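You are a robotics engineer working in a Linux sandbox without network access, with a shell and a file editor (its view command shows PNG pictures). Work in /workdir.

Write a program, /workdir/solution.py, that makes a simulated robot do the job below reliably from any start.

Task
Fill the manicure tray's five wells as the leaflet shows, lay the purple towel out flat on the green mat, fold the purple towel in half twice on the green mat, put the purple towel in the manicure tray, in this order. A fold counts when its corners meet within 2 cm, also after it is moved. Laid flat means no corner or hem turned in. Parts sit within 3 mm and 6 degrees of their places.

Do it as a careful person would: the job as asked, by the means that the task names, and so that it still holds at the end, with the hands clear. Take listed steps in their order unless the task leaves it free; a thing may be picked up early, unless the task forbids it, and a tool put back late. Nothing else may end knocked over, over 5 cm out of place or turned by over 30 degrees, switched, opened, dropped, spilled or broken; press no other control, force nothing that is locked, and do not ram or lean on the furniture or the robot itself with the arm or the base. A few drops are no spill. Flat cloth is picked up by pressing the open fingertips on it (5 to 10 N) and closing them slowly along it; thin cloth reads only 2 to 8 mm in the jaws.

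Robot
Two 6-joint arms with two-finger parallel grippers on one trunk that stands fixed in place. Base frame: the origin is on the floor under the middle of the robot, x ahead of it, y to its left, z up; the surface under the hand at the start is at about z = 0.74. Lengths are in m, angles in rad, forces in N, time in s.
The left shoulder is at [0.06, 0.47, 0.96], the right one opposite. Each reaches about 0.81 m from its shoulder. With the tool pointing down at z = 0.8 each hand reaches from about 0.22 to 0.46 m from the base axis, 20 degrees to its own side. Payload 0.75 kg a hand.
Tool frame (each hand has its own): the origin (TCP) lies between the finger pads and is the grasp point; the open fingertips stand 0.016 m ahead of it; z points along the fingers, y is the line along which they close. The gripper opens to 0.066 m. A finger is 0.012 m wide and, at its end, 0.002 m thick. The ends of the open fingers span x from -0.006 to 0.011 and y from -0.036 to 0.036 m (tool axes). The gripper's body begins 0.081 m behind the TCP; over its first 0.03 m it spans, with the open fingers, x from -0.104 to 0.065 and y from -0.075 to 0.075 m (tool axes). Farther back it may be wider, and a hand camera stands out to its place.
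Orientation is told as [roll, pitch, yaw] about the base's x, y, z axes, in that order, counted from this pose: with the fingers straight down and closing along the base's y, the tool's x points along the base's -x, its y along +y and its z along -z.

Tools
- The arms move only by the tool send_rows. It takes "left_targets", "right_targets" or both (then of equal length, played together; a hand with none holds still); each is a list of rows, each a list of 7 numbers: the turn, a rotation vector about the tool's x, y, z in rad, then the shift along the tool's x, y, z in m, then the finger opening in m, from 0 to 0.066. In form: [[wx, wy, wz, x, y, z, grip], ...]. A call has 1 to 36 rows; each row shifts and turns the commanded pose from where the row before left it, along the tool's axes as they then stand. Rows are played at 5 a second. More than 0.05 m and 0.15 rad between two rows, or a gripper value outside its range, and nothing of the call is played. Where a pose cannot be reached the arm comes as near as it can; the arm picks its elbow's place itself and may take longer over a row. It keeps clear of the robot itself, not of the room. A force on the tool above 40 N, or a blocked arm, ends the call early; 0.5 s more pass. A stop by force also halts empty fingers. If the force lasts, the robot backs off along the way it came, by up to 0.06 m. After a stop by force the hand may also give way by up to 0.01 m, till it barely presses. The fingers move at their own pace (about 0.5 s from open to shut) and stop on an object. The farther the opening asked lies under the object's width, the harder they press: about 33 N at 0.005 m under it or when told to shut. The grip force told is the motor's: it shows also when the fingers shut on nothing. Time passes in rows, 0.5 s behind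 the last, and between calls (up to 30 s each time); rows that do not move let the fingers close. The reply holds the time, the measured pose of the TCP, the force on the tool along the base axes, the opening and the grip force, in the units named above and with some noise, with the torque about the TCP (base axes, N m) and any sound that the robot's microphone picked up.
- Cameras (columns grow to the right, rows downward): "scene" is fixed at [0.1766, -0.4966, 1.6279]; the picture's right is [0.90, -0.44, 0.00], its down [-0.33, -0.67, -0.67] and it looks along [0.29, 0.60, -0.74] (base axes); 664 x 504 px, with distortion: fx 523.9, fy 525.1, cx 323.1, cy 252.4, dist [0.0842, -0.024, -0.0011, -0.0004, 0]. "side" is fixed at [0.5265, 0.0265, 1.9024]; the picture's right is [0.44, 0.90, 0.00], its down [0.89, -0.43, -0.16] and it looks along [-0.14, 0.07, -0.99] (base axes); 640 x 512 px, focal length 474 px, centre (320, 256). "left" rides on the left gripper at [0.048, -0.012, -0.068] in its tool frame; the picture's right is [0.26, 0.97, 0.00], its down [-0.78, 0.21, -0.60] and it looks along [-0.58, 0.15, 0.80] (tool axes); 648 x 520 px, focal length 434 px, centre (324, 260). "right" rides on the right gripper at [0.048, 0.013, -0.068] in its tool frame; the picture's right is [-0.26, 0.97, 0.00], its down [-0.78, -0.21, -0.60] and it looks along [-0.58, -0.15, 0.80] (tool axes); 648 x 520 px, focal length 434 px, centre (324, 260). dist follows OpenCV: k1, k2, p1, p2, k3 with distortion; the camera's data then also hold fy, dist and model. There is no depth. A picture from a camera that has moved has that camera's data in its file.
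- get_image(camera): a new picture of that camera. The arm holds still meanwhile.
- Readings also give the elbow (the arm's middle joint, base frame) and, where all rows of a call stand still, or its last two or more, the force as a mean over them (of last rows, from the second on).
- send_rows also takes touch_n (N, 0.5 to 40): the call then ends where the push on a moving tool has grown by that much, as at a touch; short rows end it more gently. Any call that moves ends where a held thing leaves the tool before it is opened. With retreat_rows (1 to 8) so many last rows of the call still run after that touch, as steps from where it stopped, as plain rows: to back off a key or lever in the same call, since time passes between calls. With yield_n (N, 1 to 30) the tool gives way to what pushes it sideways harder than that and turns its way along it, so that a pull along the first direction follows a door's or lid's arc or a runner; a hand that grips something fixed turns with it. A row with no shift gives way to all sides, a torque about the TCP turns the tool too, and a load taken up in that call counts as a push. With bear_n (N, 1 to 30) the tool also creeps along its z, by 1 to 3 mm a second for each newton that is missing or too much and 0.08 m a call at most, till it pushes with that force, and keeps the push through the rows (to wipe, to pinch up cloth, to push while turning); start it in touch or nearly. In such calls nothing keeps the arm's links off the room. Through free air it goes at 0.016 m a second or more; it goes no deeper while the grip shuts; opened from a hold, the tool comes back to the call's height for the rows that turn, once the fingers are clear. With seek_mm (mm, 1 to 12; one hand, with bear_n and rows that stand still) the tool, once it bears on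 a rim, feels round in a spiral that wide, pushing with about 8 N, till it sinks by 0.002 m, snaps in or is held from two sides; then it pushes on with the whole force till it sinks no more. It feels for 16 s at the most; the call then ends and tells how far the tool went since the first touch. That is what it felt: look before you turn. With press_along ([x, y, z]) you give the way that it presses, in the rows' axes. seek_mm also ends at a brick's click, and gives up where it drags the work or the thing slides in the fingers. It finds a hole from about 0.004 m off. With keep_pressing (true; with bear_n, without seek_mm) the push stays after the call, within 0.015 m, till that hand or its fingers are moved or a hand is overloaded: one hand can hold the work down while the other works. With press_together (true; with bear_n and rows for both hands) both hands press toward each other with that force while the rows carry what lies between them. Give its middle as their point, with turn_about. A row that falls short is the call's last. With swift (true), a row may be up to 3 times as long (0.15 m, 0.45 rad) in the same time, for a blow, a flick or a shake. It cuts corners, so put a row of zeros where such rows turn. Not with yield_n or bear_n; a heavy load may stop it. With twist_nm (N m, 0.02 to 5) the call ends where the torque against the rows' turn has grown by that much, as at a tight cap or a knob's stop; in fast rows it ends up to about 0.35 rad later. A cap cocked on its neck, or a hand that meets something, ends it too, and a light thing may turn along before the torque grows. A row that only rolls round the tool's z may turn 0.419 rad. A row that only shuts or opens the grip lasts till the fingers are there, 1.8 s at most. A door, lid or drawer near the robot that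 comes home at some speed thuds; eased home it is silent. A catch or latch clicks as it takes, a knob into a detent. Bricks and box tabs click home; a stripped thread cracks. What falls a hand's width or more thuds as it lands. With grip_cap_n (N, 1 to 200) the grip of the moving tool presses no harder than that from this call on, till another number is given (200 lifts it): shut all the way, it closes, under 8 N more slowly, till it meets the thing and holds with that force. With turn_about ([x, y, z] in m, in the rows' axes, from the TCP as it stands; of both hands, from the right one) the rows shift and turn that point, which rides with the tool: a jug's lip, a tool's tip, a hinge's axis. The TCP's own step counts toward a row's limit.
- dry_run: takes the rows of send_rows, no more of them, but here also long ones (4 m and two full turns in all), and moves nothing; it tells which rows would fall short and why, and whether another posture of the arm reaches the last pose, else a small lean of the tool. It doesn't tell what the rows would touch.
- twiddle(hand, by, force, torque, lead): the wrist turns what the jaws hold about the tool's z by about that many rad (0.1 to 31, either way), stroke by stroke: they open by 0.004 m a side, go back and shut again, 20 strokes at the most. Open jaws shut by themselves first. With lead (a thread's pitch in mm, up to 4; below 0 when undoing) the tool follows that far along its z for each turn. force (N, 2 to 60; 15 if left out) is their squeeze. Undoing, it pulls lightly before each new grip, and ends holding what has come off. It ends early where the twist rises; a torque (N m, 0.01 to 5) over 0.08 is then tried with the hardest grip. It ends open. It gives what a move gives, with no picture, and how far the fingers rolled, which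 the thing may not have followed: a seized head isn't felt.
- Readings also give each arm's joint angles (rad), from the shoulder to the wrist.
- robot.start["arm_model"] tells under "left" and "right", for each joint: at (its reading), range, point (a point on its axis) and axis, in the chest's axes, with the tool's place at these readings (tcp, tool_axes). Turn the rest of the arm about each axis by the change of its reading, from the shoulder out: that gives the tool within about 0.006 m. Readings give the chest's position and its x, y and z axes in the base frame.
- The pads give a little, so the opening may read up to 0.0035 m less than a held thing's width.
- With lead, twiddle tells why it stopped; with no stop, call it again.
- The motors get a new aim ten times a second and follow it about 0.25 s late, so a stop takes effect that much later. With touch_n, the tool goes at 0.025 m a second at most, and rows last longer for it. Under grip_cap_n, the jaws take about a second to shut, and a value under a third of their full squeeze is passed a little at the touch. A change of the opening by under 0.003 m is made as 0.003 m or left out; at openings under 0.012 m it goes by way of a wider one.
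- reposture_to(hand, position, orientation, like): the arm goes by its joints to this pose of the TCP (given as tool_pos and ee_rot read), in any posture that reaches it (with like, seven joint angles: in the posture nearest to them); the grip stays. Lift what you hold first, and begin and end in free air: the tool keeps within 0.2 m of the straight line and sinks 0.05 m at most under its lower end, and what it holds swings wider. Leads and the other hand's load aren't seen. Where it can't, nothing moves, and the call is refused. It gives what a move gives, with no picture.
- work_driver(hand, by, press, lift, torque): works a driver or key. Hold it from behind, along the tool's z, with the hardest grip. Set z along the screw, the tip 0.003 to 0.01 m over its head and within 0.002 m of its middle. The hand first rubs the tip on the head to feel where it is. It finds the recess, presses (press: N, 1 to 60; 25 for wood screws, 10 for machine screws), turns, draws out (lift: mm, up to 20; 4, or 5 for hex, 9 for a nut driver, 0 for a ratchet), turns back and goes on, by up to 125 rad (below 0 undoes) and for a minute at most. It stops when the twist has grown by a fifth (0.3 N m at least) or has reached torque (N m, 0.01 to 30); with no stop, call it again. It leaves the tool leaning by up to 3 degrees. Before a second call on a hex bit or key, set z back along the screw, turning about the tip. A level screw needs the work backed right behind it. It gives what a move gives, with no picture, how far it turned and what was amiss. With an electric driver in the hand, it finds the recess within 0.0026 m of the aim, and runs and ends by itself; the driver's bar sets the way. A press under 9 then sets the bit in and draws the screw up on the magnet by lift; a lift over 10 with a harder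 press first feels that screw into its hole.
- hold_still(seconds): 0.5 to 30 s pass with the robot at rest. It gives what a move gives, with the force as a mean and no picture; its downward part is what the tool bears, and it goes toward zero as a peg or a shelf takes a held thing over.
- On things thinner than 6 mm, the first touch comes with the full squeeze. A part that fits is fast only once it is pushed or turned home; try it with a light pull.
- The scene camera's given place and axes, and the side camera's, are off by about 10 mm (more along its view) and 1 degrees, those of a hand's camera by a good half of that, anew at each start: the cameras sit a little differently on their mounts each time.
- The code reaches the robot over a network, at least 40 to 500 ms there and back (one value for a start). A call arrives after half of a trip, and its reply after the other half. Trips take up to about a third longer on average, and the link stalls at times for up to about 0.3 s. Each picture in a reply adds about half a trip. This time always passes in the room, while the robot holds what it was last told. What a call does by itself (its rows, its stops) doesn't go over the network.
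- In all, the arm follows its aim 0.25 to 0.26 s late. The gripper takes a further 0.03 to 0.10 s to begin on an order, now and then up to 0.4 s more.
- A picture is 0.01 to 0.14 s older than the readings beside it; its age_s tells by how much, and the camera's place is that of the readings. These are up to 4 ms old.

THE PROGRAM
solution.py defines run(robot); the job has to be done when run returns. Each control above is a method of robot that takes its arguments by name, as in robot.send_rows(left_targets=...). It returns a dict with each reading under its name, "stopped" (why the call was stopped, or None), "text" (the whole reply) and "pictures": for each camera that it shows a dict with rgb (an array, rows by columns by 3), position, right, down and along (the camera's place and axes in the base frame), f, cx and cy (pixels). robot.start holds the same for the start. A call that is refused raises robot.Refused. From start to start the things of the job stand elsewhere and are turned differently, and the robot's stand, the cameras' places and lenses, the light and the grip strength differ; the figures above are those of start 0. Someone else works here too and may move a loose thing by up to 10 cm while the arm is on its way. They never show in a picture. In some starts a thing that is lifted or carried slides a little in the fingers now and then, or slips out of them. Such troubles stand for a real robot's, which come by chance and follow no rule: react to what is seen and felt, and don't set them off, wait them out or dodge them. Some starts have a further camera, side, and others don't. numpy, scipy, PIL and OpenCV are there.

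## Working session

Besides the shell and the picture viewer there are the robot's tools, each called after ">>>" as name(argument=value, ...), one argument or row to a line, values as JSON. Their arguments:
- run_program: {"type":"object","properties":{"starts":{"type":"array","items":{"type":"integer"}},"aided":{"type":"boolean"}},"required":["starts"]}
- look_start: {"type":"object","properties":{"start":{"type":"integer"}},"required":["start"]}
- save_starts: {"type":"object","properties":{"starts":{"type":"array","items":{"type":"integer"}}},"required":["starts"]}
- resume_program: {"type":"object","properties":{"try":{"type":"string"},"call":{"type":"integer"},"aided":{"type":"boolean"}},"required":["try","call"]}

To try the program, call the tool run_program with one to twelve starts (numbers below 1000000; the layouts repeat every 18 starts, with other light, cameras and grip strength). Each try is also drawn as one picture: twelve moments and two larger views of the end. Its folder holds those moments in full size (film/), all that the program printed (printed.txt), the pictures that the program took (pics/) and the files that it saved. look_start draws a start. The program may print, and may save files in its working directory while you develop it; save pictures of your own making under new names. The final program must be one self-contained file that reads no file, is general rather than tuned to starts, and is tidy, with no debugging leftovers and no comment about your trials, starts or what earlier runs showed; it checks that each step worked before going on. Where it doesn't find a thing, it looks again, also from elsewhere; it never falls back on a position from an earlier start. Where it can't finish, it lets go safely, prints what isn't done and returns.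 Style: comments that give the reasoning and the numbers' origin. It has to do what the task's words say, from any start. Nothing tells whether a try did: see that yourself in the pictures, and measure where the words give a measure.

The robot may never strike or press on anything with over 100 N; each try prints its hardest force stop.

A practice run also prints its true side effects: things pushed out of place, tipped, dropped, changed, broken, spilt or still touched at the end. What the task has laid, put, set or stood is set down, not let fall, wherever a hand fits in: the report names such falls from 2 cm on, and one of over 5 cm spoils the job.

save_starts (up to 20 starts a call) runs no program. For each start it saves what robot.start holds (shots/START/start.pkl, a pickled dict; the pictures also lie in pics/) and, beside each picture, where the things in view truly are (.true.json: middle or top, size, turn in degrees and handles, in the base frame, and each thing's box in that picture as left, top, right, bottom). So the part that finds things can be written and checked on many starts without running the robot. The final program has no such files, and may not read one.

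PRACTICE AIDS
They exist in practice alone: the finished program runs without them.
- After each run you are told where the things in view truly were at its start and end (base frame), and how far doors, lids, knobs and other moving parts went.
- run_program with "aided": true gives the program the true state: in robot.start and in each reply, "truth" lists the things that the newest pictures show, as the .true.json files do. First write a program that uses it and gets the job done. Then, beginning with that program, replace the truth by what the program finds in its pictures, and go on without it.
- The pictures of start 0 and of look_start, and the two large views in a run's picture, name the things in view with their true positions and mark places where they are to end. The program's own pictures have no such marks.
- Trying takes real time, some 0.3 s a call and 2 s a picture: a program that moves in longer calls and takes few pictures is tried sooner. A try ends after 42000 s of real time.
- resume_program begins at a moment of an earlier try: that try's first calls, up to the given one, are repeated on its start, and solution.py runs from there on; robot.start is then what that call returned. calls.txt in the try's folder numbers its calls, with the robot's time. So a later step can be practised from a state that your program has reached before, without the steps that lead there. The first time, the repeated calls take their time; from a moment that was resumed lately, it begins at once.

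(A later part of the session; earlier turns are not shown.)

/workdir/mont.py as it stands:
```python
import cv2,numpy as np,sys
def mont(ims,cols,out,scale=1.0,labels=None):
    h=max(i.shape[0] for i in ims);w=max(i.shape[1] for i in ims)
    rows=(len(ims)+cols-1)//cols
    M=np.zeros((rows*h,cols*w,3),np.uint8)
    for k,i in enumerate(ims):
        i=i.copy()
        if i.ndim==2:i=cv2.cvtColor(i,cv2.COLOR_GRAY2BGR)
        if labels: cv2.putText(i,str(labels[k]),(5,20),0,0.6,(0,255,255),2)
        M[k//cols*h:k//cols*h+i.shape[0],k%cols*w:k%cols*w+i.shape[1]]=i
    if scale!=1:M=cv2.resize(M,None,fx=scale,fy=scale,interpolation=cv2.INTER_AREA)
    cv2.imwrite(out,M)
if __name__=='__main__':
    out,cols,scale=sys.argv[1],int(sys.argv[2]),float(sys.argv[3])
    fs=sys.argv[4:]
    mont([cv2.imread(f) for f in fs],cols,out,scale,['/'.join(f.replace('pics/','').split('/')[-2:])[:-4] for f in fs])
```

```bash
cd /workdir && ls -la && wc -l src/*.py exp/*.py dev.py && cat src/a_kin.py src/b_view.py
```

```text
total 100
drwxr-xr-x  9 agent agent  4096 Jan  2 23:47 .
drwxr-xr-x 22 root  root   4096 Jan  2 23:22 ..
-rw-r--r--  1 agent agent  1884 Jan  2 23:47 dev.py
drwxr-xr-x  2 agent agent  4096 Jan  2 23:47 exp
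-rwxr-xr-x  1 agent agent   124 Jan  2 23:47 mk.sh
-rw-r--r--  1 agent agent   811 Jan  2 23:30 mont.py
drwxr-xr-x  2 agent agent  4096 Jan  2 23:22 pics
drwxr-xr-x 11 agent agent  4096 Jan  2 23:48 runs
drwxr-xr-x 22 agent agent  4096 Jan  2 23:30 shots
-rw-r--r--  1 agent agent 51768 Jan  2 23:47 solution.py
drwxr-xr-x  2 agent agent  4096 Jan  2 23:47 src
drwxr-xr-x  3 agent agent  4096 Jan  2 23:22 start0
drwxr-xr-x  2 agent agent  4096 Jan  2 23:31 v
  161 src/a_kin.py
  197 src/b_view.py
  241 src/c_calib.py
  189 src/d_rig.py
   29 src/e_parts.py
  185 src/f_bench.py
   35 exp/base.py
   28 exp/cal1.py
   52 exp/cal2.py
   28 exp/col.py
   41 exp/dbg.py
   31 exp/e1.py
   33 exp/e2.py
   25 exp/e3.py
   18 exp/fing.py
   35 exp/fing2.py
   12 exp/grip.py
   20 exp/lag.py
   19 exp/rect.py
   18 exp/wall.py
   40 dev.py
 1437 total
import cv2
import numpy as np
from scipy import ndimage
from scipy.optimize import least_squares
from scipy.spatial.transform import Rotation

# ======================================================================================
# Geometry and kinematics
# ======================================================================================

TABLE_Z = 0.74                          # from the robot's data sheet
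MAT_Z = TABLE_Z + 0.003                 # the mat is 3 mm thick
OPEN = 0.066                            # widest opening of the jaws
TIP = 0.016                             # the fingertips stand this far ahead of the TCP
UP = np.array([0.0, 0.0, 1.0])
DOWN_POSE = np.diag([-1.0, 1.0, -1.0])  # tool axes when ee_rot reads zero

# Link lengths and joint ranges, taken from robot.start["arm_model"].
SHOULDER = {"left": np.array([0.06, 0.47, 0.96]), "right": np.array([0.06, -0.47, 0.96])}
MIRROR = {"left": -1.0, "right": 1.0}   # the left arm counts its three roll joints backwards
UPPER_ARM = np.array([0.0596, 0.0, 0.3])
FOREARM = 0.3
HAND = 0.1997
# The elbow (straight at 0.2) and the wrist (straight at 0) are kept bent, off their singularities.
JOINT_LOW = np.array([-3.0, -1.78, 0.30, -3.0, 0.22, -3.0])
JOINT_HIGH = np.array([3.0, 1.205, 3.05, 3.0, 2.17, 3.0])


def unit(v):
    v = np.asarray(v, float)
    return v / np.maximum(np.linalg.norm(v, axis=-1, keepdims=True), 1e-12)


def norm(v):
    return np.linalg.norm(v, axis=-1)


def wrap(angle, period=2 * np.pi):
    return (angle + period / 2) % period - period / 2


def heading(v):
    return np.arctan2(v[1], v[0])


def towards(angle):
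    return np.array([np.cos(angle), np.sin(angle)])


def left_of(v):
    v = np.asarray(v, float)
    return np.stack([-v[..., 1], v[..., 0]], axis=-1)


def at_height(xy, z):
    xy = np.asarray(xy, float)[..., :2]
    return np.concatenate([xy, np.broadcast_to(np.asarray(z, float)[..., None], xy.shape[:-1] + (1,))], axis=-1)


def turn(rotvec):
    return cv2.Rodrigues(np.asarray(rotvec, float))[0]


def turn_of(matrix):
    return Rotation.from_matrix(matrix).as_rotvec()


def turn_z(angle):
    return turn(UP * angle)


class Pose:
    """A place and three axes (the columns of R) in some outer frame."""

    def __init__(self, p, R):
        self.p, self.R = np.array(p, float), np.array(R, float)

    def __matmul__(self, other):
        return Pose(self.p + self.R @ other.p, self.R @ other.R)

    def inv(self):
        return Pose(-self.R.T @ self.p, self.R.T)

    def outer(self, points):
        return np.asarray(points) @ self.R.T + self.p

    def inner(self, points):
        return (np.asarray(points) - self.p) @ self.R

    def shifted(self, shift):
        return Pose(self.p + shift, self.R)

    def nudged(self, twist):
        """Turned by twist[:3] about its own origin and shifted by twist[3:], both in outer axes."""
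        return Pose(self.p + twist[3:], turn(twist[:3]) @ self.R)

    def twist_to(self, other):
        return np.r_[turn_of(other.R @ self.R.T), other.p - self.p]

    def ahead(self, distance):
        return self.shifted(self.R[:, 2] * distance)

    def blend(self, other, share):
        return Pose(self.p + share * (other.p - self.p), self.R @ turn(share * turn_of(self.R.T @ other.R)))


def tool_axes(yaw, lean=0.0, lean_to=0.0):
    """Fingers down, camera facing `yaw`, then the fingertips swung by `lean` towards `lean_to`."""
    return turn(lean * np.array([np.sin(lean_to), -np.cos(lean_to), 0.0])) @ turn_z(yaw) @ DOWN_POSE


def joint_frames(side, q):
    """A point on each joint's axis, the axes, and the tool's pose, for six joint angles."""
    m = MIRROR[side]
    chain = (((0, 0, 0), (0, 0, m)), ((0, 0, 0), (0, 1, 0)), (UPPER_ARM, (0, 1, 0)),
             ((0, 0, FOREARM), (0, 0, m)), ((0, 0, 0), (0, 1, 0)), ((0, 0, 0), (0, 0, m)))
    p, R, points, axes = SHOULDER[side], np.eye(3), [], []
    for (link, axis), angle in zip(chain, q):
        p = p + R @ link
        points.append(p)
        axes.append(R @ axis)
        R = R @ turn(np.multiply(axis, angle))
    return np.array(points), np.array(axes), Pose(p + R[:, 2] * HAND, R)


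def joints_for(side, pose):
    """Elbow-up joint angles for a tool pose; beyond the arm's length, those of the straight arm."""
    w = pose.p - HAND * pose.R[:, 2] - SHOULDER[side]
    upper, crank = norm(UPPER_ARM), np.arctan2(UPPER_ARM[0], UPPER_ARM[2])
    cos_bend = np.clip((w @ w - upper ** 2 - FOREARM ** 2) / (2 * upper * FOREARM), -1, 1)
    bend, swing = np.arccos(cos_bend), heading(w)
    lift = (np.arctan2(norm(w[:2]), w[2]) - crank
            - np.arctan2(FOREARM * np.sin(bend), upper + FOREARM * cos_bend))
    R = (turn_z(swing) @ turn([0, lift + bend + crank, 0])).T @ pose.R
    m = MIRROR[side]
    return np.array([m * swing, lift, bend + crank, m * np.arctan2(R[1, 2], R[0, 2]),
                     np.arccos(np.clip(R[2, 2], -1, 1)), m * np.arctan2(R[2, 1], -R[2, 0])])


def outward(side, point):
    """The level direction in which the arm stretches to get to a point."""
    return at_height(unit(np.asarray(point)[:2] - SHOULDER[side][:2]), 0.0)


def reachable(side, pose, spare=0.012):
    """Whether the arm gets there with `spare` metres of stretch left for corrections."""
    q = joints_for(side, pose.shifted(outward(side, pose.p) * spare))
    return bool(np.all(q > JOINT_LOW) and np.all(q < JOINT_HIGH))


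def within_reach(side, pose):
    """The pose itself, or the one that the arm takes with its joints held inside their ranges."""
    q = joints_for(side, pose)
    held = np.clip(q, JOINT_LOW, JOINT_HIGH)
    if np.array_equal(q, held):
        return pose
    for back in np.arange(0.001, 0.03, 0.001):
        nearer = pose.shifted(-outward(side, pose.p) * back)
        if reachable(side, nearer, 0.0):
            return nearer
    return joint_frames(side, held)[2]


# ======================================================================================
# Pictures
# ======================================================================================

# Hue (middle, half width; degrees) and saturation range of each paint after white balance,
# measured in pictures of the things.
PAINTS = {
    "green": (152, 32, 0.19, 0.60),
    "purple": (268, 24, 0.18, 0.80),
    "wood": (35, 14, 0.27, 0.90),
    "orange": (34, 12, 0.66, 1.00),
    "blue": (209, 14, 0.36, 1.00),
    "red": (355, 11, 0.52, 1.00),
    "pink": (338, 16, 0.19, 0.52),
}


def sample(image, pixels):
    """Bilinear values of an image at [..., (column, row)]."""
    pixels = np.asarray(pixels, float)
    where = [pixels[..., 1].ravel(), pixels[..., 0].ravel()]
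    planes = [image] if image.ndim == 2 else np.moveaxis(image, 2, 0)
    values = [ndimage.map_coordinates(plane, where, output=float, order=1, mode="nearest") for plane in planes]
    return np.stack(values, -1).reshape(pixels.shape[:-1] + image.shape[2:])


def disc(radius):
    return cv2.getStructuringElement(cv2.MORPH_ELLIPSE, (2 * radius + 1, 2 * radius + 1))


def grown(mask, radius):
    return cv2.dilate(mask.astype(np.uint8), disc(radius)) > 0


def shrunk(mask, radius):
    return cv2.erode(mask.astype(np.uint8), disc(radius)) > 0


def blobs(mask, least=1):
    """The connected patches of a mask, largest first."""
    _, labels, stats, _ = cv2.connectedComponentsWithStats(mask.astype(np.uint8))
    areas = stats[1:, cv2.CC_STAT_AREA]
    return [labels == i + 1 for i in np.argsort(-areas)[:16] if areas[i] >= least]


def outlines(mask, smooth=2.0):
    """Each outer contour of a mask as smoothed points with their outward normals."""
    found = []
    for contour in cv2.findContours(mask.astype(np.uint8), cv2.RETR_EXTERNAL, cv2.CHAIN_APPROX_NONE)[0]:
        if len(contour) >= 12:
            points = ndimage.gaussian_filter1d(contour[:, 0].astype(float), smooth, axis=0, mode="wrap")
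            found.append((points, left_of(unit(np.roll(points, -1, 0) - np.roll(points, 1, 0)))))
    return found


def white_gains(rgb, guess):
    """Channel gains that make the grey table and walls neutral; `guess` if too little of them shows."""
    pixels = rgb[::4, ::4].reshape(-1, 3).astype(np.float32) + 0.5
    shares = pixels / pixels.mean(1, keepdims=True)
    # A lamp tints along the red-blue axis only, which rules out the mat and the towel.
    usable = (pixels.min(1) > 70) & (pixels.max(1) < 250) & (np.abs(shares[:, 1] - 1) < 0.06)
    gains = np.array([0.95, 0.99, 1.07], np.float32)
    for spread in (0.22, 0.12):
        grey = usable & (np.ptp(shares * gains, axis=1) < spread)
        if grey.mean() < 0.06:
            return gains if guess is None else guess
        gains = 1 / np.median(shares[grey], axis=0)
    return gains


class View:
    """One picture, its colours, and the best known pose of the camera that took it."""

    def __init__(self, camera, picture, gains=None):
        self.camera = camera
        axes = np.array([picture["right"], picture["down"], picture["along"]], float).T
        self.told = Pose(picture["position"], Rotation.from_matrix(axes).as_matrix())
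        self.pose = self.told
        self.f = float(picture["f"])
        self.focal = np.array([self.f, picture.get("fy", self.f)])
        self.centre = np.array([picture["cx"], picture["cy"]]) - 0.5   # indices count pixel middles
        self.dist = np.array(picture.get("dist", np.zeros(5)), float)
        raw = np.asarray(picture["rgb"], np.uint8)
        self.shape = raw.shape[:2]
        self.gains = white_gains(raw, gains)
        self.rgb = cv2.GaussianBlur(raw.astype(np.float32), (0, 0), 0.7) * (self.gains / 255).astype(np.float32)
        self.hue, self.sat, self.value = cv2.split(cv2.cvtColor(self.rgb, cv2.COLOR_RGB2HSV))
        self.hidden = np.zeros(self.shape, bool)   # where the robot itself is in the way
        self.joints = None                         # of the arm that carries the camera
        self.marks = {}                            # rays along the landmarks' outlines

    def paint(self, name):
        middle, spread, low, high = PAINTS[name]
        # The hue of nearly black pixels is noise, hence the bound on the chroma.
        return ((np.abs(wrap(self.hue - middle, 360)) < spread) & (self.sat > low) & (self.sat <= high)
                & (self.sat * self.value > 0.045))

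    def _bend(self, xy):
        k1, k2, p1, p2, k3 = self.dist
        x, y = xy[..., 0], xy[..., 1]
        r2 = np.minimum(x * x + y * y, 2.0)
        gain = 1 + r2 * (k1 + r2 * (k2 + r2 * k3))
        return np.stack([x * gain + 2 * p1 * x * y + p2 * (r2 + 2 * x * x),
                         y * gain + p1 * (r2 + 2 * y * y) + 2 * p2 * x * y], axis=-1)

    def project(self, points, pose=None):
        local = (pose or self.pose).inner(points)
        flat = np.clip(local[..., :2] / np.maximum(local[..., 2:], 1e-3), -20, 20)
        return self._bend(flat) * self.focal + self.centre

    def rays(self, pixels):
        """Unit rays through pixels, in the camera's own axes."""
        bent = (np.asarray(pixels, float) - self.centre) / self.focal
        flat = bent
        for _ in range(6 if self.dist.any() else 0):
            flat = flat + bent - self._bend(flat)
        return unit(at_height(flat, 1.0))

    def on_level(self, pixels, z):
        rays = self.rays(pixels) @ self.pose.R.T
        return self.pose.p + rays * (z - self.pose.p[2]) / np.minimum(rays[..., 2:], -1e-3)

    def shows(self, pixels, border=3):
        """Which pixels lie inside the picture and clear of the robot."""
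        pixels = np.asarray(pixels, float)
        inside = np.all((pixels >= border) & (pixels <= np.array(self.shape[::-1]) - 1 - border), axis=-1)
        return inside & (sample(self.hidden.view(np.uint8), pixels) == 0)

    def edge_points(self, mask, beyond, most=160):
        """Sub-pixel points of a mask's outline, where the mask `beyond` lies just outside it."""
        found = outlines(mask)
        if not found:
            return np.zeros((0, 2))
        points, normals = (np.vstack(part) for part in zip(*found))
        keep = self.shows(points - 3 * normals) & self.shows(points + 4 * normals)
        for reach in (4, 6):
            keep &= sample(beyond.view(np.uint8), points + reach * normals) > 0.5
        every = int(keep.sum()) // most + 1
        points, normals = points[keep][::every], normals[keep][::every]
        # The edge lies where the tint is half way from inside to outside. Brightness is left
        # out, since contact shadows darken the ground right beside an edge.
        steps = np.arange(-3.0, 4.01, 0.5)
        colours = sample(self.rgb, points[:, None] + steps[:, None] * normals[:, None])
        tints = colours / (colours.sum(-1, keepdims=True) + 0.02)
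        across = (tints[:, 0] - tints[:, -1])[:, None]
        inside = np.clip(((tints - tints[:, -1:]) * across).sum(-1) / ((across ** 2).sum(-1) + 1e-9), 0, 1)
        return points + normals * (steps[0] - 0.25 + 0.5 * inside.sum(1))[:, None]


def box_gap(rays, eye, low, high):
    """Angle by which each ray from `eye` passes outside the outline of a box (all in its axes)."""
    bounds = np.array([low, high]) - eye
    seen = np.array([bounds[0] > 0, bounds[1] < 0])
    planes = []
    for a, b in ((0, 1), (1, 2), (2, 0)):
        for i in (0, 1):
            for j in (0, 1):
                if seen[i, a] != seen[j, b]:   # an outline edge joins a seen and an unseen face
                    plane = np.zeros(3)
                    plane[a], plane[b] = bounds[j, b], -bounds[i, a]
                    planes.append(plane if plane @ (bounds[0] + bounds[1]) < 0 else -plane)
    if not planes:
        return np.full(len(rays), -1.0)
    return (rays @ unit(planes).T).max(axis=1)


def hull_gap(points, corners):
    """Signed distance of plane points from the convex hull of `corners`; negative inside."""
    ring = corners[cv2.convexHull(corners.astype(np.float32), returnPoints=False)[:, 0]]
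    normals = -left_of(unit(np.roll(ring, -1, 0) - ring))
    return (points @ normals.T - (ring * normals).sum(1)).max(axis=-1)


def hull_mask(shape, corners):
    mask = np.zeros(shape, np.uint8)
    cv2.fillConvexPoly(mask, cv2.convexHull(np.round(corners * 8).astype(np.int32)), 1, shift=3)
    return mask > 0


def robust_fit(gaps, guess, spread, scales):
    """Gauss-Newton fit that holds each unknown near its guess and ignores outliers.

    `gaps` maps the unknowns to errors in pixels, `spread` is how far each unknown may be off,
    and `scales` gives, round by round, the error beyond which a point stops counting.
    """
    guess, spread = np.asarray(guess, float), np.asarray(spread, float)
    off = np.zeros(len(guess))
    for scale in scales:
        x = guess + off * spread
        errors = gaps(x)
        slopes = np.array([(gaps(x + step) - errors) / 1e-3 for step in np.diag(spread * 1e-3)])
        weighted = slopes / (1 + (errors / scale) ** 2) ** 2
        off -= np.linalg.solve(weighted @ slopes.T + np.eye(len(x)), weighted @ errors + off)
    x = guess + off * spread
    return x, gaps(x)
```

```bash
cd /workdir && cat src/c_calib.py src/d_rig.py
```

```text
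# ======================================================================================
# Calibration: where the hands and the cameras truly are
# ======================================================================================

# The mat and the tray serve as calibration targets. Sizes measured in pictures; the tray's
# x axis points to its row of wells.
LANDMARKS = {"mat": np.array([0.369, 0.469, 0.003]), "tray": np.array([0.276, 0.256, 0.022])}

# Cross sections of a finger in mm (z, x from, x to, y from, y to; y counts outward from the
# jaw's face), fitted to the fingers' outline in the hand cameras.
FINGER = np.array([[16, -1.8, 8.2, 0.1, 1.7], [-24, -14.1, 16.8, 3.2, 18.1], [-33, -18, 27, 4, 23],
                   [-45, -24, 31, 5, 25], [-55, -24, 29, 5, 26], [-81, -22, 22, 5, 26]]) / 1000
FINGER_MIDDLE = 0.003   # the fingertips' middle lies this far along the tool's x

# One standard deviation of each thing that may be wrong with an arm's readings. Together they
# give the few millimetres and 2 to 6 degrees that the data sheet names.
ARM_SPREAD = np.r_[0.015, 0.008, 0.01, 0.05, 0.03, 0.06,      # joint zeros, rad
                   1e-4, 0.0007, 0.002, 0.006, 0.01, 0.02,    # sag, rad per N m
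                   [0.004] * 6,                               # gear ratios
                   [0.008] * 3, [0.002] * 3,                  # turn and place of the hand on the wrist
                   [0.005] * 3]                               # place of the shoulder
FIXED_CAMERA_SPREAD = np.r_[[0.02] * 3, [0.015] * 3]
PLAY_SPREAD = np.r_[[0.0015] * 3, [0.0004] * 3]               # what no model foresees, per picture
UNKNOWN_PLACE = np.array([0.05, 0.05, 0.2])
EDGE_NOISE = 2.0    # pixels; generous, because neighbouring edge points err together


def finger_corners(sections, width, sign):
    return np.array([[x, sign * (y + width / 2), z] for z, x0, x1, y0, y1 in sections
                     for x in (x0, x1) for y in (y0, y1)])


def fit_camera_mount(views, told_mount):
    """The camera's pose in the tool frame, from the outline of the open fingers."""
    # Across pictures the background averages out, while the black fingers stay put.
    bright = np.mean([view.value for view in views], axis=0)
    dark = bright < 0.55 * np.median(bright[:100])
    points, normals = (np.vstack(part) for part in zip(*[outlines(b)[0] for b in blobs(dark, 3000)[:2]]))
    steps = np.arange(-4.0, 4.01, 0.5)
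    profile = sample(bright, points[:, None] + steps[:, None] * normals[:, None])
    rise = profile[:, -1:] - profile[:, :1]
    inside = np.clip((profile[:, -1:] - profile) / (np.abs(rise) + 1e-6), 0, 1)
    points = points + normals * (steps[0] - 0.25 + 0.5 * inside.sum(1))[:, None]
    points = points[views[0].shows(points, 6) & (rise[:, 0] > 0.1) & (points[:, 1] < 400)][::2]
    wedge = [FINGER[0], FINGER[0] + 1.3 * (FINGER[1] - FINGER[0])]   # the straight part that shows

    def gaps(twist):
        return np.min([hull_gap(points, views[0].project(finger_corners(wedge, OPEN, sign), told_mount.nudged(twist)))
                       for sign in (-1, 1)], axis=0) / EDGE_NOISE

    twist, _ = robust_fit(gaps, np.zeros(6), [0.006] * 3 + [0.007] * 3, [40, 30, 20, 10, 5, 3, 2, 1, 1, 0.7])
    return told_mount.nudged(twist)


def gravity_torques(points, axes, tool):
    """Rough weight torque on each joint; the masses need only be in proportion."""
    masses = ((1, 0.8, (points[1] + points[2]) / 2), (2, 0.7, (points[2] + points[3]) / 2),
              (4, 0.3, tool.outer([0, 0, -0.16])), (5, 0.5, tool.outer([-0.015, 0, -0.1])))
    torques = np.zeros(6)
    for last, mass, centre in masses:
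        arms = centre - points
        torques[:last + 1] += 9.81 * mass * (axes[:, 1] * arms[:, 0] - axes[:, 0] * arms[:, 1])[:last + 1]
    return torques


class Calibration:
    """A running least-squares estimate of the arms' errors, the fixed cameras and the landmarks."""

    def __init__(self, start):
        spreads = {name: ARM_SPREAD if name in SHOULDER else FIXED_CAMERA_SPREAD for name in start["pictures"]}
        spreads.update({name: UNKNOWN_PLACE for name in LANDMARKS})
        ends = np.cumsum([len(spread) for spread in spreads.values()])
        self.slot = {name: slice(end - len(spreads[name]), end) for name, end in zip(spreads, ends)}
        self.x = np.zeros(ends[-1])
        self.cov = np.diag(np.concatenate(list(spreads.values())) ** 2)
        self.told_mount = {side: read_pose(start, side).inv() @ View(side, start["pictures"][side]).told
                           for side in SHOULDER}
        self.mount = dict(self.told_mount)

    def frame(self, landmark, x=None):
        place = (self.x if x is None else x)[self.slot[landmark]]
        return Pose(at_height(place, TABLE_Z), turn_z(place[2]))

    def put(self, landmark, place):
        """Start a landmark afresh from a rough (x, y, yaw)."""
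        self.x[self.slot[landmark]] = place
        self.loosen(landmark, UNKNOWN_PLACE)

    def loosen(self, name, spread):
        self.cov[self.slot[name], self.slot[name]] += np.diag(np.square(spread))

    def true_tool(self, side, read, joints, x=None):
        """Where the tool is, given where it is read."""
        e = (self.x if x is None else x)[self.slot[side]]
        points, axes, plain = joint_frames(side, joints)
        bent = joints + e[:6] + e[6:12] * gravity_torques(points, axes, plain) + e[12:18] * joints
        tool = joint_frames(side, bent)[2] @ plain.inv() @ read @ Pose(e[21:24], turn(e[18:21]))
        return tool.shifted(e[24:27])

    def reading_for(self, side, tool):
        """The inverse of true_tool."""
        read = tool
        for _ in range(3):
            read = read @ self.true_tool(side, read, joints_for(side, read)).inv() @ tool
        return read

    def camera_pose(self, view, x=None):
        name = view.camera
        if name not in SHOULDER:
            return view.told.nudged((self.x if x is None else x)[self.slot[name]])
        return self.true_tool(name, view.told @ self.told_mount[name].inv(), view.joints, x) @ self.mount[name]

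    def _slopes(self, view):
        """The camera's twist for a unit change of each unknown."""
        slopes = np.zeros((len(self.x), 6))
        if view.camera not in SHOULDER:
            slopes[self.slot[view.camera]] = np.eye(6)
            return slopes
        points, axes, tool = joint_frames(view.camera, view.joints)
        by_joint = np.c_[axes, np.cross(axes, view.pose.p - points)]
        still = np.zeros((3, 3))
        slopes[self.slot[view.camera]] = np.vstack([
            by_joint, by_joint * gravity_torques(points, axes, tool)[:, None], by_joint * view.joints[:, None],
            np.c_[tool.R.T, np.cross(tool.R.T, view.pose.p - tool.p)], np.c_[still, tool.R.T], np.c_[still, np.eye(3)]])
        return slopes

    def gaps(self, view, landmark, pose=None, x=None):
        """Pixels by which a view's edge points miss a landmark's outline."""
        eye = self.frame(landmark, x).inv() @ (pose or view.pose)
        size = LANDMARKS[landmark]
        return view.f * box_gap(view.marks[landmark] @ eye.R.T, eye.p, size * [-0.5, -0.5, 0], size * [0.5, 0.5, 1])

    def adjust(self, views, scales, learn=True):
        """Fit all unknowns to the views' landmark edges; `scales` as in robust_fit.

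        Each view also gets a little play of its own, which is eliminated before each solve.
        With `learn` the result becomes the prior for later views.
        """
        x, prior = self.x.copy(), np.linalg.inv(self.cov)
        play = np.zeros((len(views), 6))
        for scale in scales:
            normal, pull, own = prior.copy(), prior @ (self.x - x), []
            for view, twist in zip(views, play):
                view.pose = self.camera_pose(view, x).nudged(twist)
                slopes = self._slopes(view)
                own_normal, own_pull, link = np.diag(PLAY_SPREAD ** -2), -twist / PLAY_SPREAD ** 2, 0 * slopes
                for landmark in view.marks:
                    gaps = self.gaps(view, landmark, x=x)
                    rates = np.array([self.gaps(view, landmark, view.pose.nudged(step), x) - gaps
                                      for step in np.eye(6) * 1e-5]) / 1e-5
                    weighted = rates / (EDGE_NOISE * (1 + (gaps / scale) ** 2)) ** 2
                    square, miss = weighted @ rates.T, weighted @ gaps
                    both = slopes.copy()   # moving the landmark is the same as moving the camera back
                    both[self.slot[landmark]] = -np.array([
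                        [0, 0, 0, 1, 0, 0], [0, 0, 0, 0, 1, 0],
                        [*UP, *np.cross(UP, view.pose.p - self.frame(landmark, x).p)]])
                    normal += both @ square @ both.T
                    pull -= both @ miss
                    own_normal, own_pull, link = own_normal + square, own_pull - miss, link + both @ square
                own_cov = np.linalg.inv(own_normal)
                normal -= link @ own_cov @ link.T
                pull -= link @ own_cov @ own_pull
                own.append((own_cov, own_pull, link))
            step = np.linalg.solve(normal, pull)
            x += step
            play += [own_cov @ (own_pull - link.T @ step) for own_cov, own_pull, link in own]
        for view, twist in zip(views, play):
            view.pose = self.camera_pose(view, x).nudged(twist)
        if learn:
            self.x, self.cov = x, np.linalg.inv(normal)
        return x


def read_pose(reply, side):
    return Pose(reply[side + "_tool_pos"], Rotation.from_euler("xyz", reply[side + "_ee_rot"]).as_matrix() @ DOWN_POSE)


def read_joints(reply, side):
    return np.delete(reply[side + "_joint angles"], 2)   # the third of the seven is a dummy


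def bare_table(view):
    return (view.sat < 0.19) & (view.value > 0.25)


def mark_landmark(view, landmark, frame, slack):
    """Note in the view the rays along the outline of a landmark that lies within `slack` of `frame`."""
    size = LANDMARKS[landmark]
    mask = np.zeros(view.shape, bool)
    for patch in blobs(view.paint("green" if landmark == "mat" else "wood") & ~view.hidden, 200):
        spots = frame.inner(view.on_level(np.argwhere(patch)[::15, ::-1], TABLE_Z + size[2] / 2))
        if np.mean(np.all(np.abs(spots[:, :2]) < size[:2] / 2 + slack, axis=1)) > 0.6:
            mask |= patch
    points = view.edge_points(mask, bare_table(view) if landmark == "mat" else bare_table(view) | view.paint("green"))
    view.marks.pop(landmark, None)
    if len(points) >= 20:
        view.marks[landmark] = view.rays(points)


class Grid:
    """A map of part of the table, seen from above; rows run along x, columns along y."""

    def __init__(self, low, high, cell):
        self.low, self.cell = np.asarray(low, float)[:2], cell
        self.xy = np.stack(np.meshgrid(np.arange(low[0], high[0], cell), np.arange(low[1], high[1], cell),
                                       indexing="ij"), axis=-1)
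        self.shape = self.xy.shape[:2]

    def cells(self, xy):
        """(column, row) of points, as `sample` and OpenCV take them."""
        return ((np.asarray(xy)[..., :2] - self.low) / self.cell)[..., ::-1]

    def points(self, cells):
        return np.asarray(cells)[..., ::-1] * self.cell + self.low


WORK_AREA = ((0.12, -0.75), (0.92, 0.9))   # all of the table that either arm can reach


def search_landmark(views, landmark):
    """Rough (x, y, yaw) of the mat or the tray anywhere in the work area, or None."""
    size, grid = LANDMARKS[landmark], Grid(*WORK_AREA, 0.005)
    votes, seen = np.zeros(grid.shape), np.zeros(grid.shape)
    for view in views:
        pixels = view.project(at_height(grid.xy, TABLE_Z + size[2] * 0.7))
        vote = view.paint("green" if landmark == "mat" else "wood").astype(float) - bare_table(view)
        vote = sample(vote, pixels) * view.shows(pixels)
        votes, seen = votes + vote, seen + np.abs(vote)
    votes = (votes / np.maximum(seen, 1)).astype(np.float32)
    offsets = Grid((-0.35, -0.35), (0.3525, 0.3525), grid.cell).xy
    best = (0.45, None)   # a clear view of the real thing scores near 1
    for yaw in np.radians(np.arange(-90, 90, 3)):
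        beyond = (np.abs(offsets @ turn_z(yaw)[:2, :2]) - size[:2] / 2).max(axis=-1)
        inside, rim = beyond < 0, (beyond >= 0) & (beyond < 0.025)
        score = cv2.filter2D(votes, -1, (0.7 * inside / inside.sum() - 0.3 * rim / rim.sum()).astype(np.float32),
                             borderType=cv2.BORDER_CONSTANT)
        if score.max() > best[0]:
            best = (score.max(), np.r_[grid.xy.reshape(-1, 2)[score.argmax()], yaw])
    return best[1]


# ======================================================================================
# Moving the arms
# ======================================================================================

OTHER = {"left": "right", "right": "left"}


class Setback(Exception):
    """A step went wrong in a way that a fresh look and a new attempt may mend."""


def box_points(low, high, spacing):
    """Points that cover the surface of a box."""
    axes = [np.linspace(a, b, max(2, int(round((b - a) / spacing)) + 1)) for a, b in zip(low, high)]
    points = np.stack(np.meshgrid(*axes), axis=-1).reshape(-1, 3)
    return points[np.any((points == low) | (points == high), axis=1)]


def finger_points():
    points = []
    for z in (0.016, 0.010, 0.003, -0.005, -0.014, -0.024, -0.034, -0.045, -0.057, -0.07):
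        x0, x1, y0, y1 = (np.interp(-z, -FINGER[:, 0], FINGER[:, i]) for i in range(1, 5))
        points += [[x, y, z] for x in np.linspace(x0, x1, 2 + int((x1 - x0) / 0.011)) for y in (y0, y1)]
    return np.array(points)


# The rigid parts of a hand in its tool frame, measured in the other hand's pictures:
# rail, motor and wrist, the bracket on one side, the camera on the other.
HAND_BOXES = (((-0.025, -0.075, -0.105), (0.025, 0.075, -0.081)), ((-0.035, -0.035, -0.235), (0.035, 0.035, -0.105)),
              ((-0.106, -0.028, -0.148), (-0.05, 0.028, -0.103)), ((0.04, -0.025, -0.092), (0.066, 0.025, -0.068)))
HAND_POINTS = np.vstack([box_points(low, high, 0.024) for low, high in HAND_BOXES])
FINGER_POINTS = finger_points()


def jaw_points(width):
    one = FINGER_POINTS + [0, width / 2, 0]
    return np.vstack([one, one * [1, -1, 1]])


def arm_points(side, tool):
    """Points on the hand, without its fingers, and on the forearm's underside and flanks."""
    q = joints_for(side, tool)
    elbow = SHOULDER[side] + turn_z(MIRROR[side] * q[0]) @ turn([0, q[1], 0]) @ UPPER_ARM
    spine = np.linspace(tool.outer([0, 0, -HAND]), elbow, 10)[:7]
    flank = 0.04 * at_height(left_of(outward(side, elbow)), 0.0)
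    return np.vstack([tool.outer(HAND_POINTS), spine - 0.035 * UP, spine + flank, spine - flank])


def box_distance(points, low, high):
    beyond = np.maximum(np.asarray(low) - points, points - np.asarray(high))
    return norm(np.maximum(beyond, 0)) + np.minimum(beyond.max(axis=-1), 0)


class Rig:
    """The robot, driven by true tool poses in the table's frame."""

    def __init__(self, robot):
        self.robot, self.reply = robot, robot.start
        self.cal = Calibration(robot.start)
        self.fixed_cameras = [name for name in robot.start["pictures"] if name not in SHOULDER]
        self.command = {side: read_pose(self.reply, side) for side in SHOULDER}   # rows count from this
        self.aim = dict(self.command)                          # where each tool is meant to be
        self.trim = {side: np.zeros(6) for side in SHOULDER}   # extra command that overcomes friction
        self.grip = {side: OPEN for side in SHOULDER}
        self.adrift = set()                                    # arms whose command is only guessed
        self.gains = {}

    # ---- sensing ----

    def tool(self, side):
        return self.cal.true_tool(side, read_pose(self.reply, side), read_joints(self.reply, side))

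    def width(self, side):
        return self.reply[side + "_width"]

    def look(self, camera, picture=None):
        picture = picture or self.robot.get_image(camera=camera)["pictures"][camera]
        view = View(camera, picture, self.gains.get(camera))
        self.gains[camera] = view.gains
        if camera in SHOULDER:
            view.joints = read_joints(self.reply, camera)
            self.hide_fingers(view, self.width(camera))
        view.pose = self.cal.camera_pose(view)
        for side in SHOULDER.keys() - {camera}:
            self._hide_arm(view, side)
        return view

    def hide_fingers(self, view, width):
        for sign in (-1, 1):
            for i in range(4):
                corners = view.project(finger_corners(FINGER[i:i + 2], width, sign), self.cal.mount[view.camera])
                view.hidden |= grown(hull_mask(view.shape, corners), 3 if i == 0 else 8)

    def _hide_arm(self, view, side):
        tool = self.tool(side)
        joints = joint_frames(side, read_joints(self.reply, side))[0]
        cube = box_points([-0.045] * 3, [0.045] * 3, 1)
        solids = [tool.outer(box_points(low, high, 1)) for low, high in HAND_BOXES]
        solids += [tool.outer(finger_corners(FINGER, self.width(side), sign)) for sign in (-1, 1)]
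        solids += [np.vstack([cube + joints[i], cube + joints[i + 1]]) for i in (1, 2)]
        mask = np.zeros(view.shape, bool)
        for solid in solids:
            if view.pose.inner(solid)[:, 2].min() > 0.03:
                mask |= hull_mask(view.shape, view.project(solid))
        view.hidden |= grown(mask, 3)

    # ---- moving ----

    def follow(self, paths, step=0.03, grips=None, rest=0, **options):
        """Take one or both tools through their lists of poses, in step with each other.

        `step` is the most metres per row, `grips` the openings to reach evenly on the way,
        and `rest` the number of still rows at the end.
        """
        lines = {side: [self.command[side]] + [
            within_reach(side, self.cal.reading_for(side, pose).nudged(self.trim[side])) for pose in path]
            for side, path in paths.items()}
        # Rows that each leg needs; a row may turn by 0.15 rad at the most.
        legs = np.max([[max(norm(b.p - a.p) / step, norm(a.twist_to(b)[:3]) / min(0.14, 8 * step), 1e-6)
                        for a, b in zip(line, line[1:])] for line in lines.values()], axis=0)
        stops = np.r_[0, np.cumsum(legs)]
        count = int(np.ceil(stops[-1]))
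        progress = np.interp(np.linspace(0, stops[-1], count + 1), stops, np.arange(len(stops)))
        rows = {}
        for side, line in lines.items():
            poses = [line[int(s)].blend(line[min(int(s) + 1, len(line) - 1)], s % 1) for s in progress]
            openings = np.linspace(self.grip[side], (grips or {}).get(side, self.grip[side]), count + 1)[1:]
            moves = [a.inv() @ b for a, b in zip(poses, poses[1:])]
            rows[side] = [[*turn_of(move.R), *move.p, opening] for move, opening in zip(moves, openings)]
            rows[side] += [[0.0] * 6 + [openings[-1]]] * rest
            self.command[side], self.aim[side] = line[-1], paths[side][-1]
        self._play(rows, options)

    def set_jaws(self, openings, **options):
        """Run each named hand's jaws through its list of openings; the arms hold still."""
        self._play({side: [[0.0] * 6 + [opening] for opening in series] for side, series in openings.items()}, options)

    def _play(self, rows, options):
        for first in range(0, len(next(iter(rows.values()))), 36):   # a call takes 36 rows at the most
            targets = {side + "_targets": np.array(part[first:first + 36], float).tolist() for side, part in rows.items()}
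            self.reply = self.robot.send_rows(**targets, **options)
            self.grip.update({side: targets[side + "_targets"][-1][6] for side in rows})
            short = [key for key in self.reply if "out of reach" in key]
            if self.reply["stopped"] or short:
                for side in rows:
                    self.command[side], self.aim[side] = read_pose(self.reply, side), self.tool(side)
                    self.trim[side][:] = 0
                    self.adrift.add(side)
                if self.reply["stopped"]:
                    raise Setback(f"the move was stopped: {self.reply['stopped']}")

    def move(self, side, pose, step=0.03, **options):
        self.follow({side: [pose]}, step, **options)

    def refresh_command(self, side):
        """After a stop, make the commanded pose known again by naming it outright."""
        if side in self.adrift:
            self.adrift.discard(side)
            pose = self.command[side]
            try:
                self.reply = self.robot.reposture_to(
                    hand=side, position=pose.p.tolist(), like=list(self.reply[side + "_joint angles"]),
                    orientation=Rotation.from_matrix(pose.R @ DOWN_POSE).as_euler("xyz").tolist())
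            except self.robot.Refused:
                pass   # the guess is good to a centimetre, which the trim makes up for

    def miss(self, side):
        """The twist from where the tool is to where it is meant to be."""
        return self.tool(side).twist_to(self.aim[side])

    def retrim(self, side, gain=0.85, height=True):
        """Lean the command against the soft joints' lag, for the moves that follow."""
        miss = self.miss(side) * [1, 1, 1, 1, 1, height]
        limit = np.r_[[0.06] * 3, [0.025] * 3]
        self.trim[side] = np.clip(self.trim[side] + gain * miss, -limit, limit)

    def creep(self, goals, shares, step=0.02):
        """Go straight to the goals in stages, and trim after each.

        Friction holds a joint back by the same amount as long as it keeps its direction,
        so what one stage measures is right for the next.
        """
        starts = dict(self.aim)
        for share in shares:
            self.follow({side: [starts[side].blend(goal, share)] for side, goal in goals.items()}, step)
            for side in goals:
                self.retrim(side)
```

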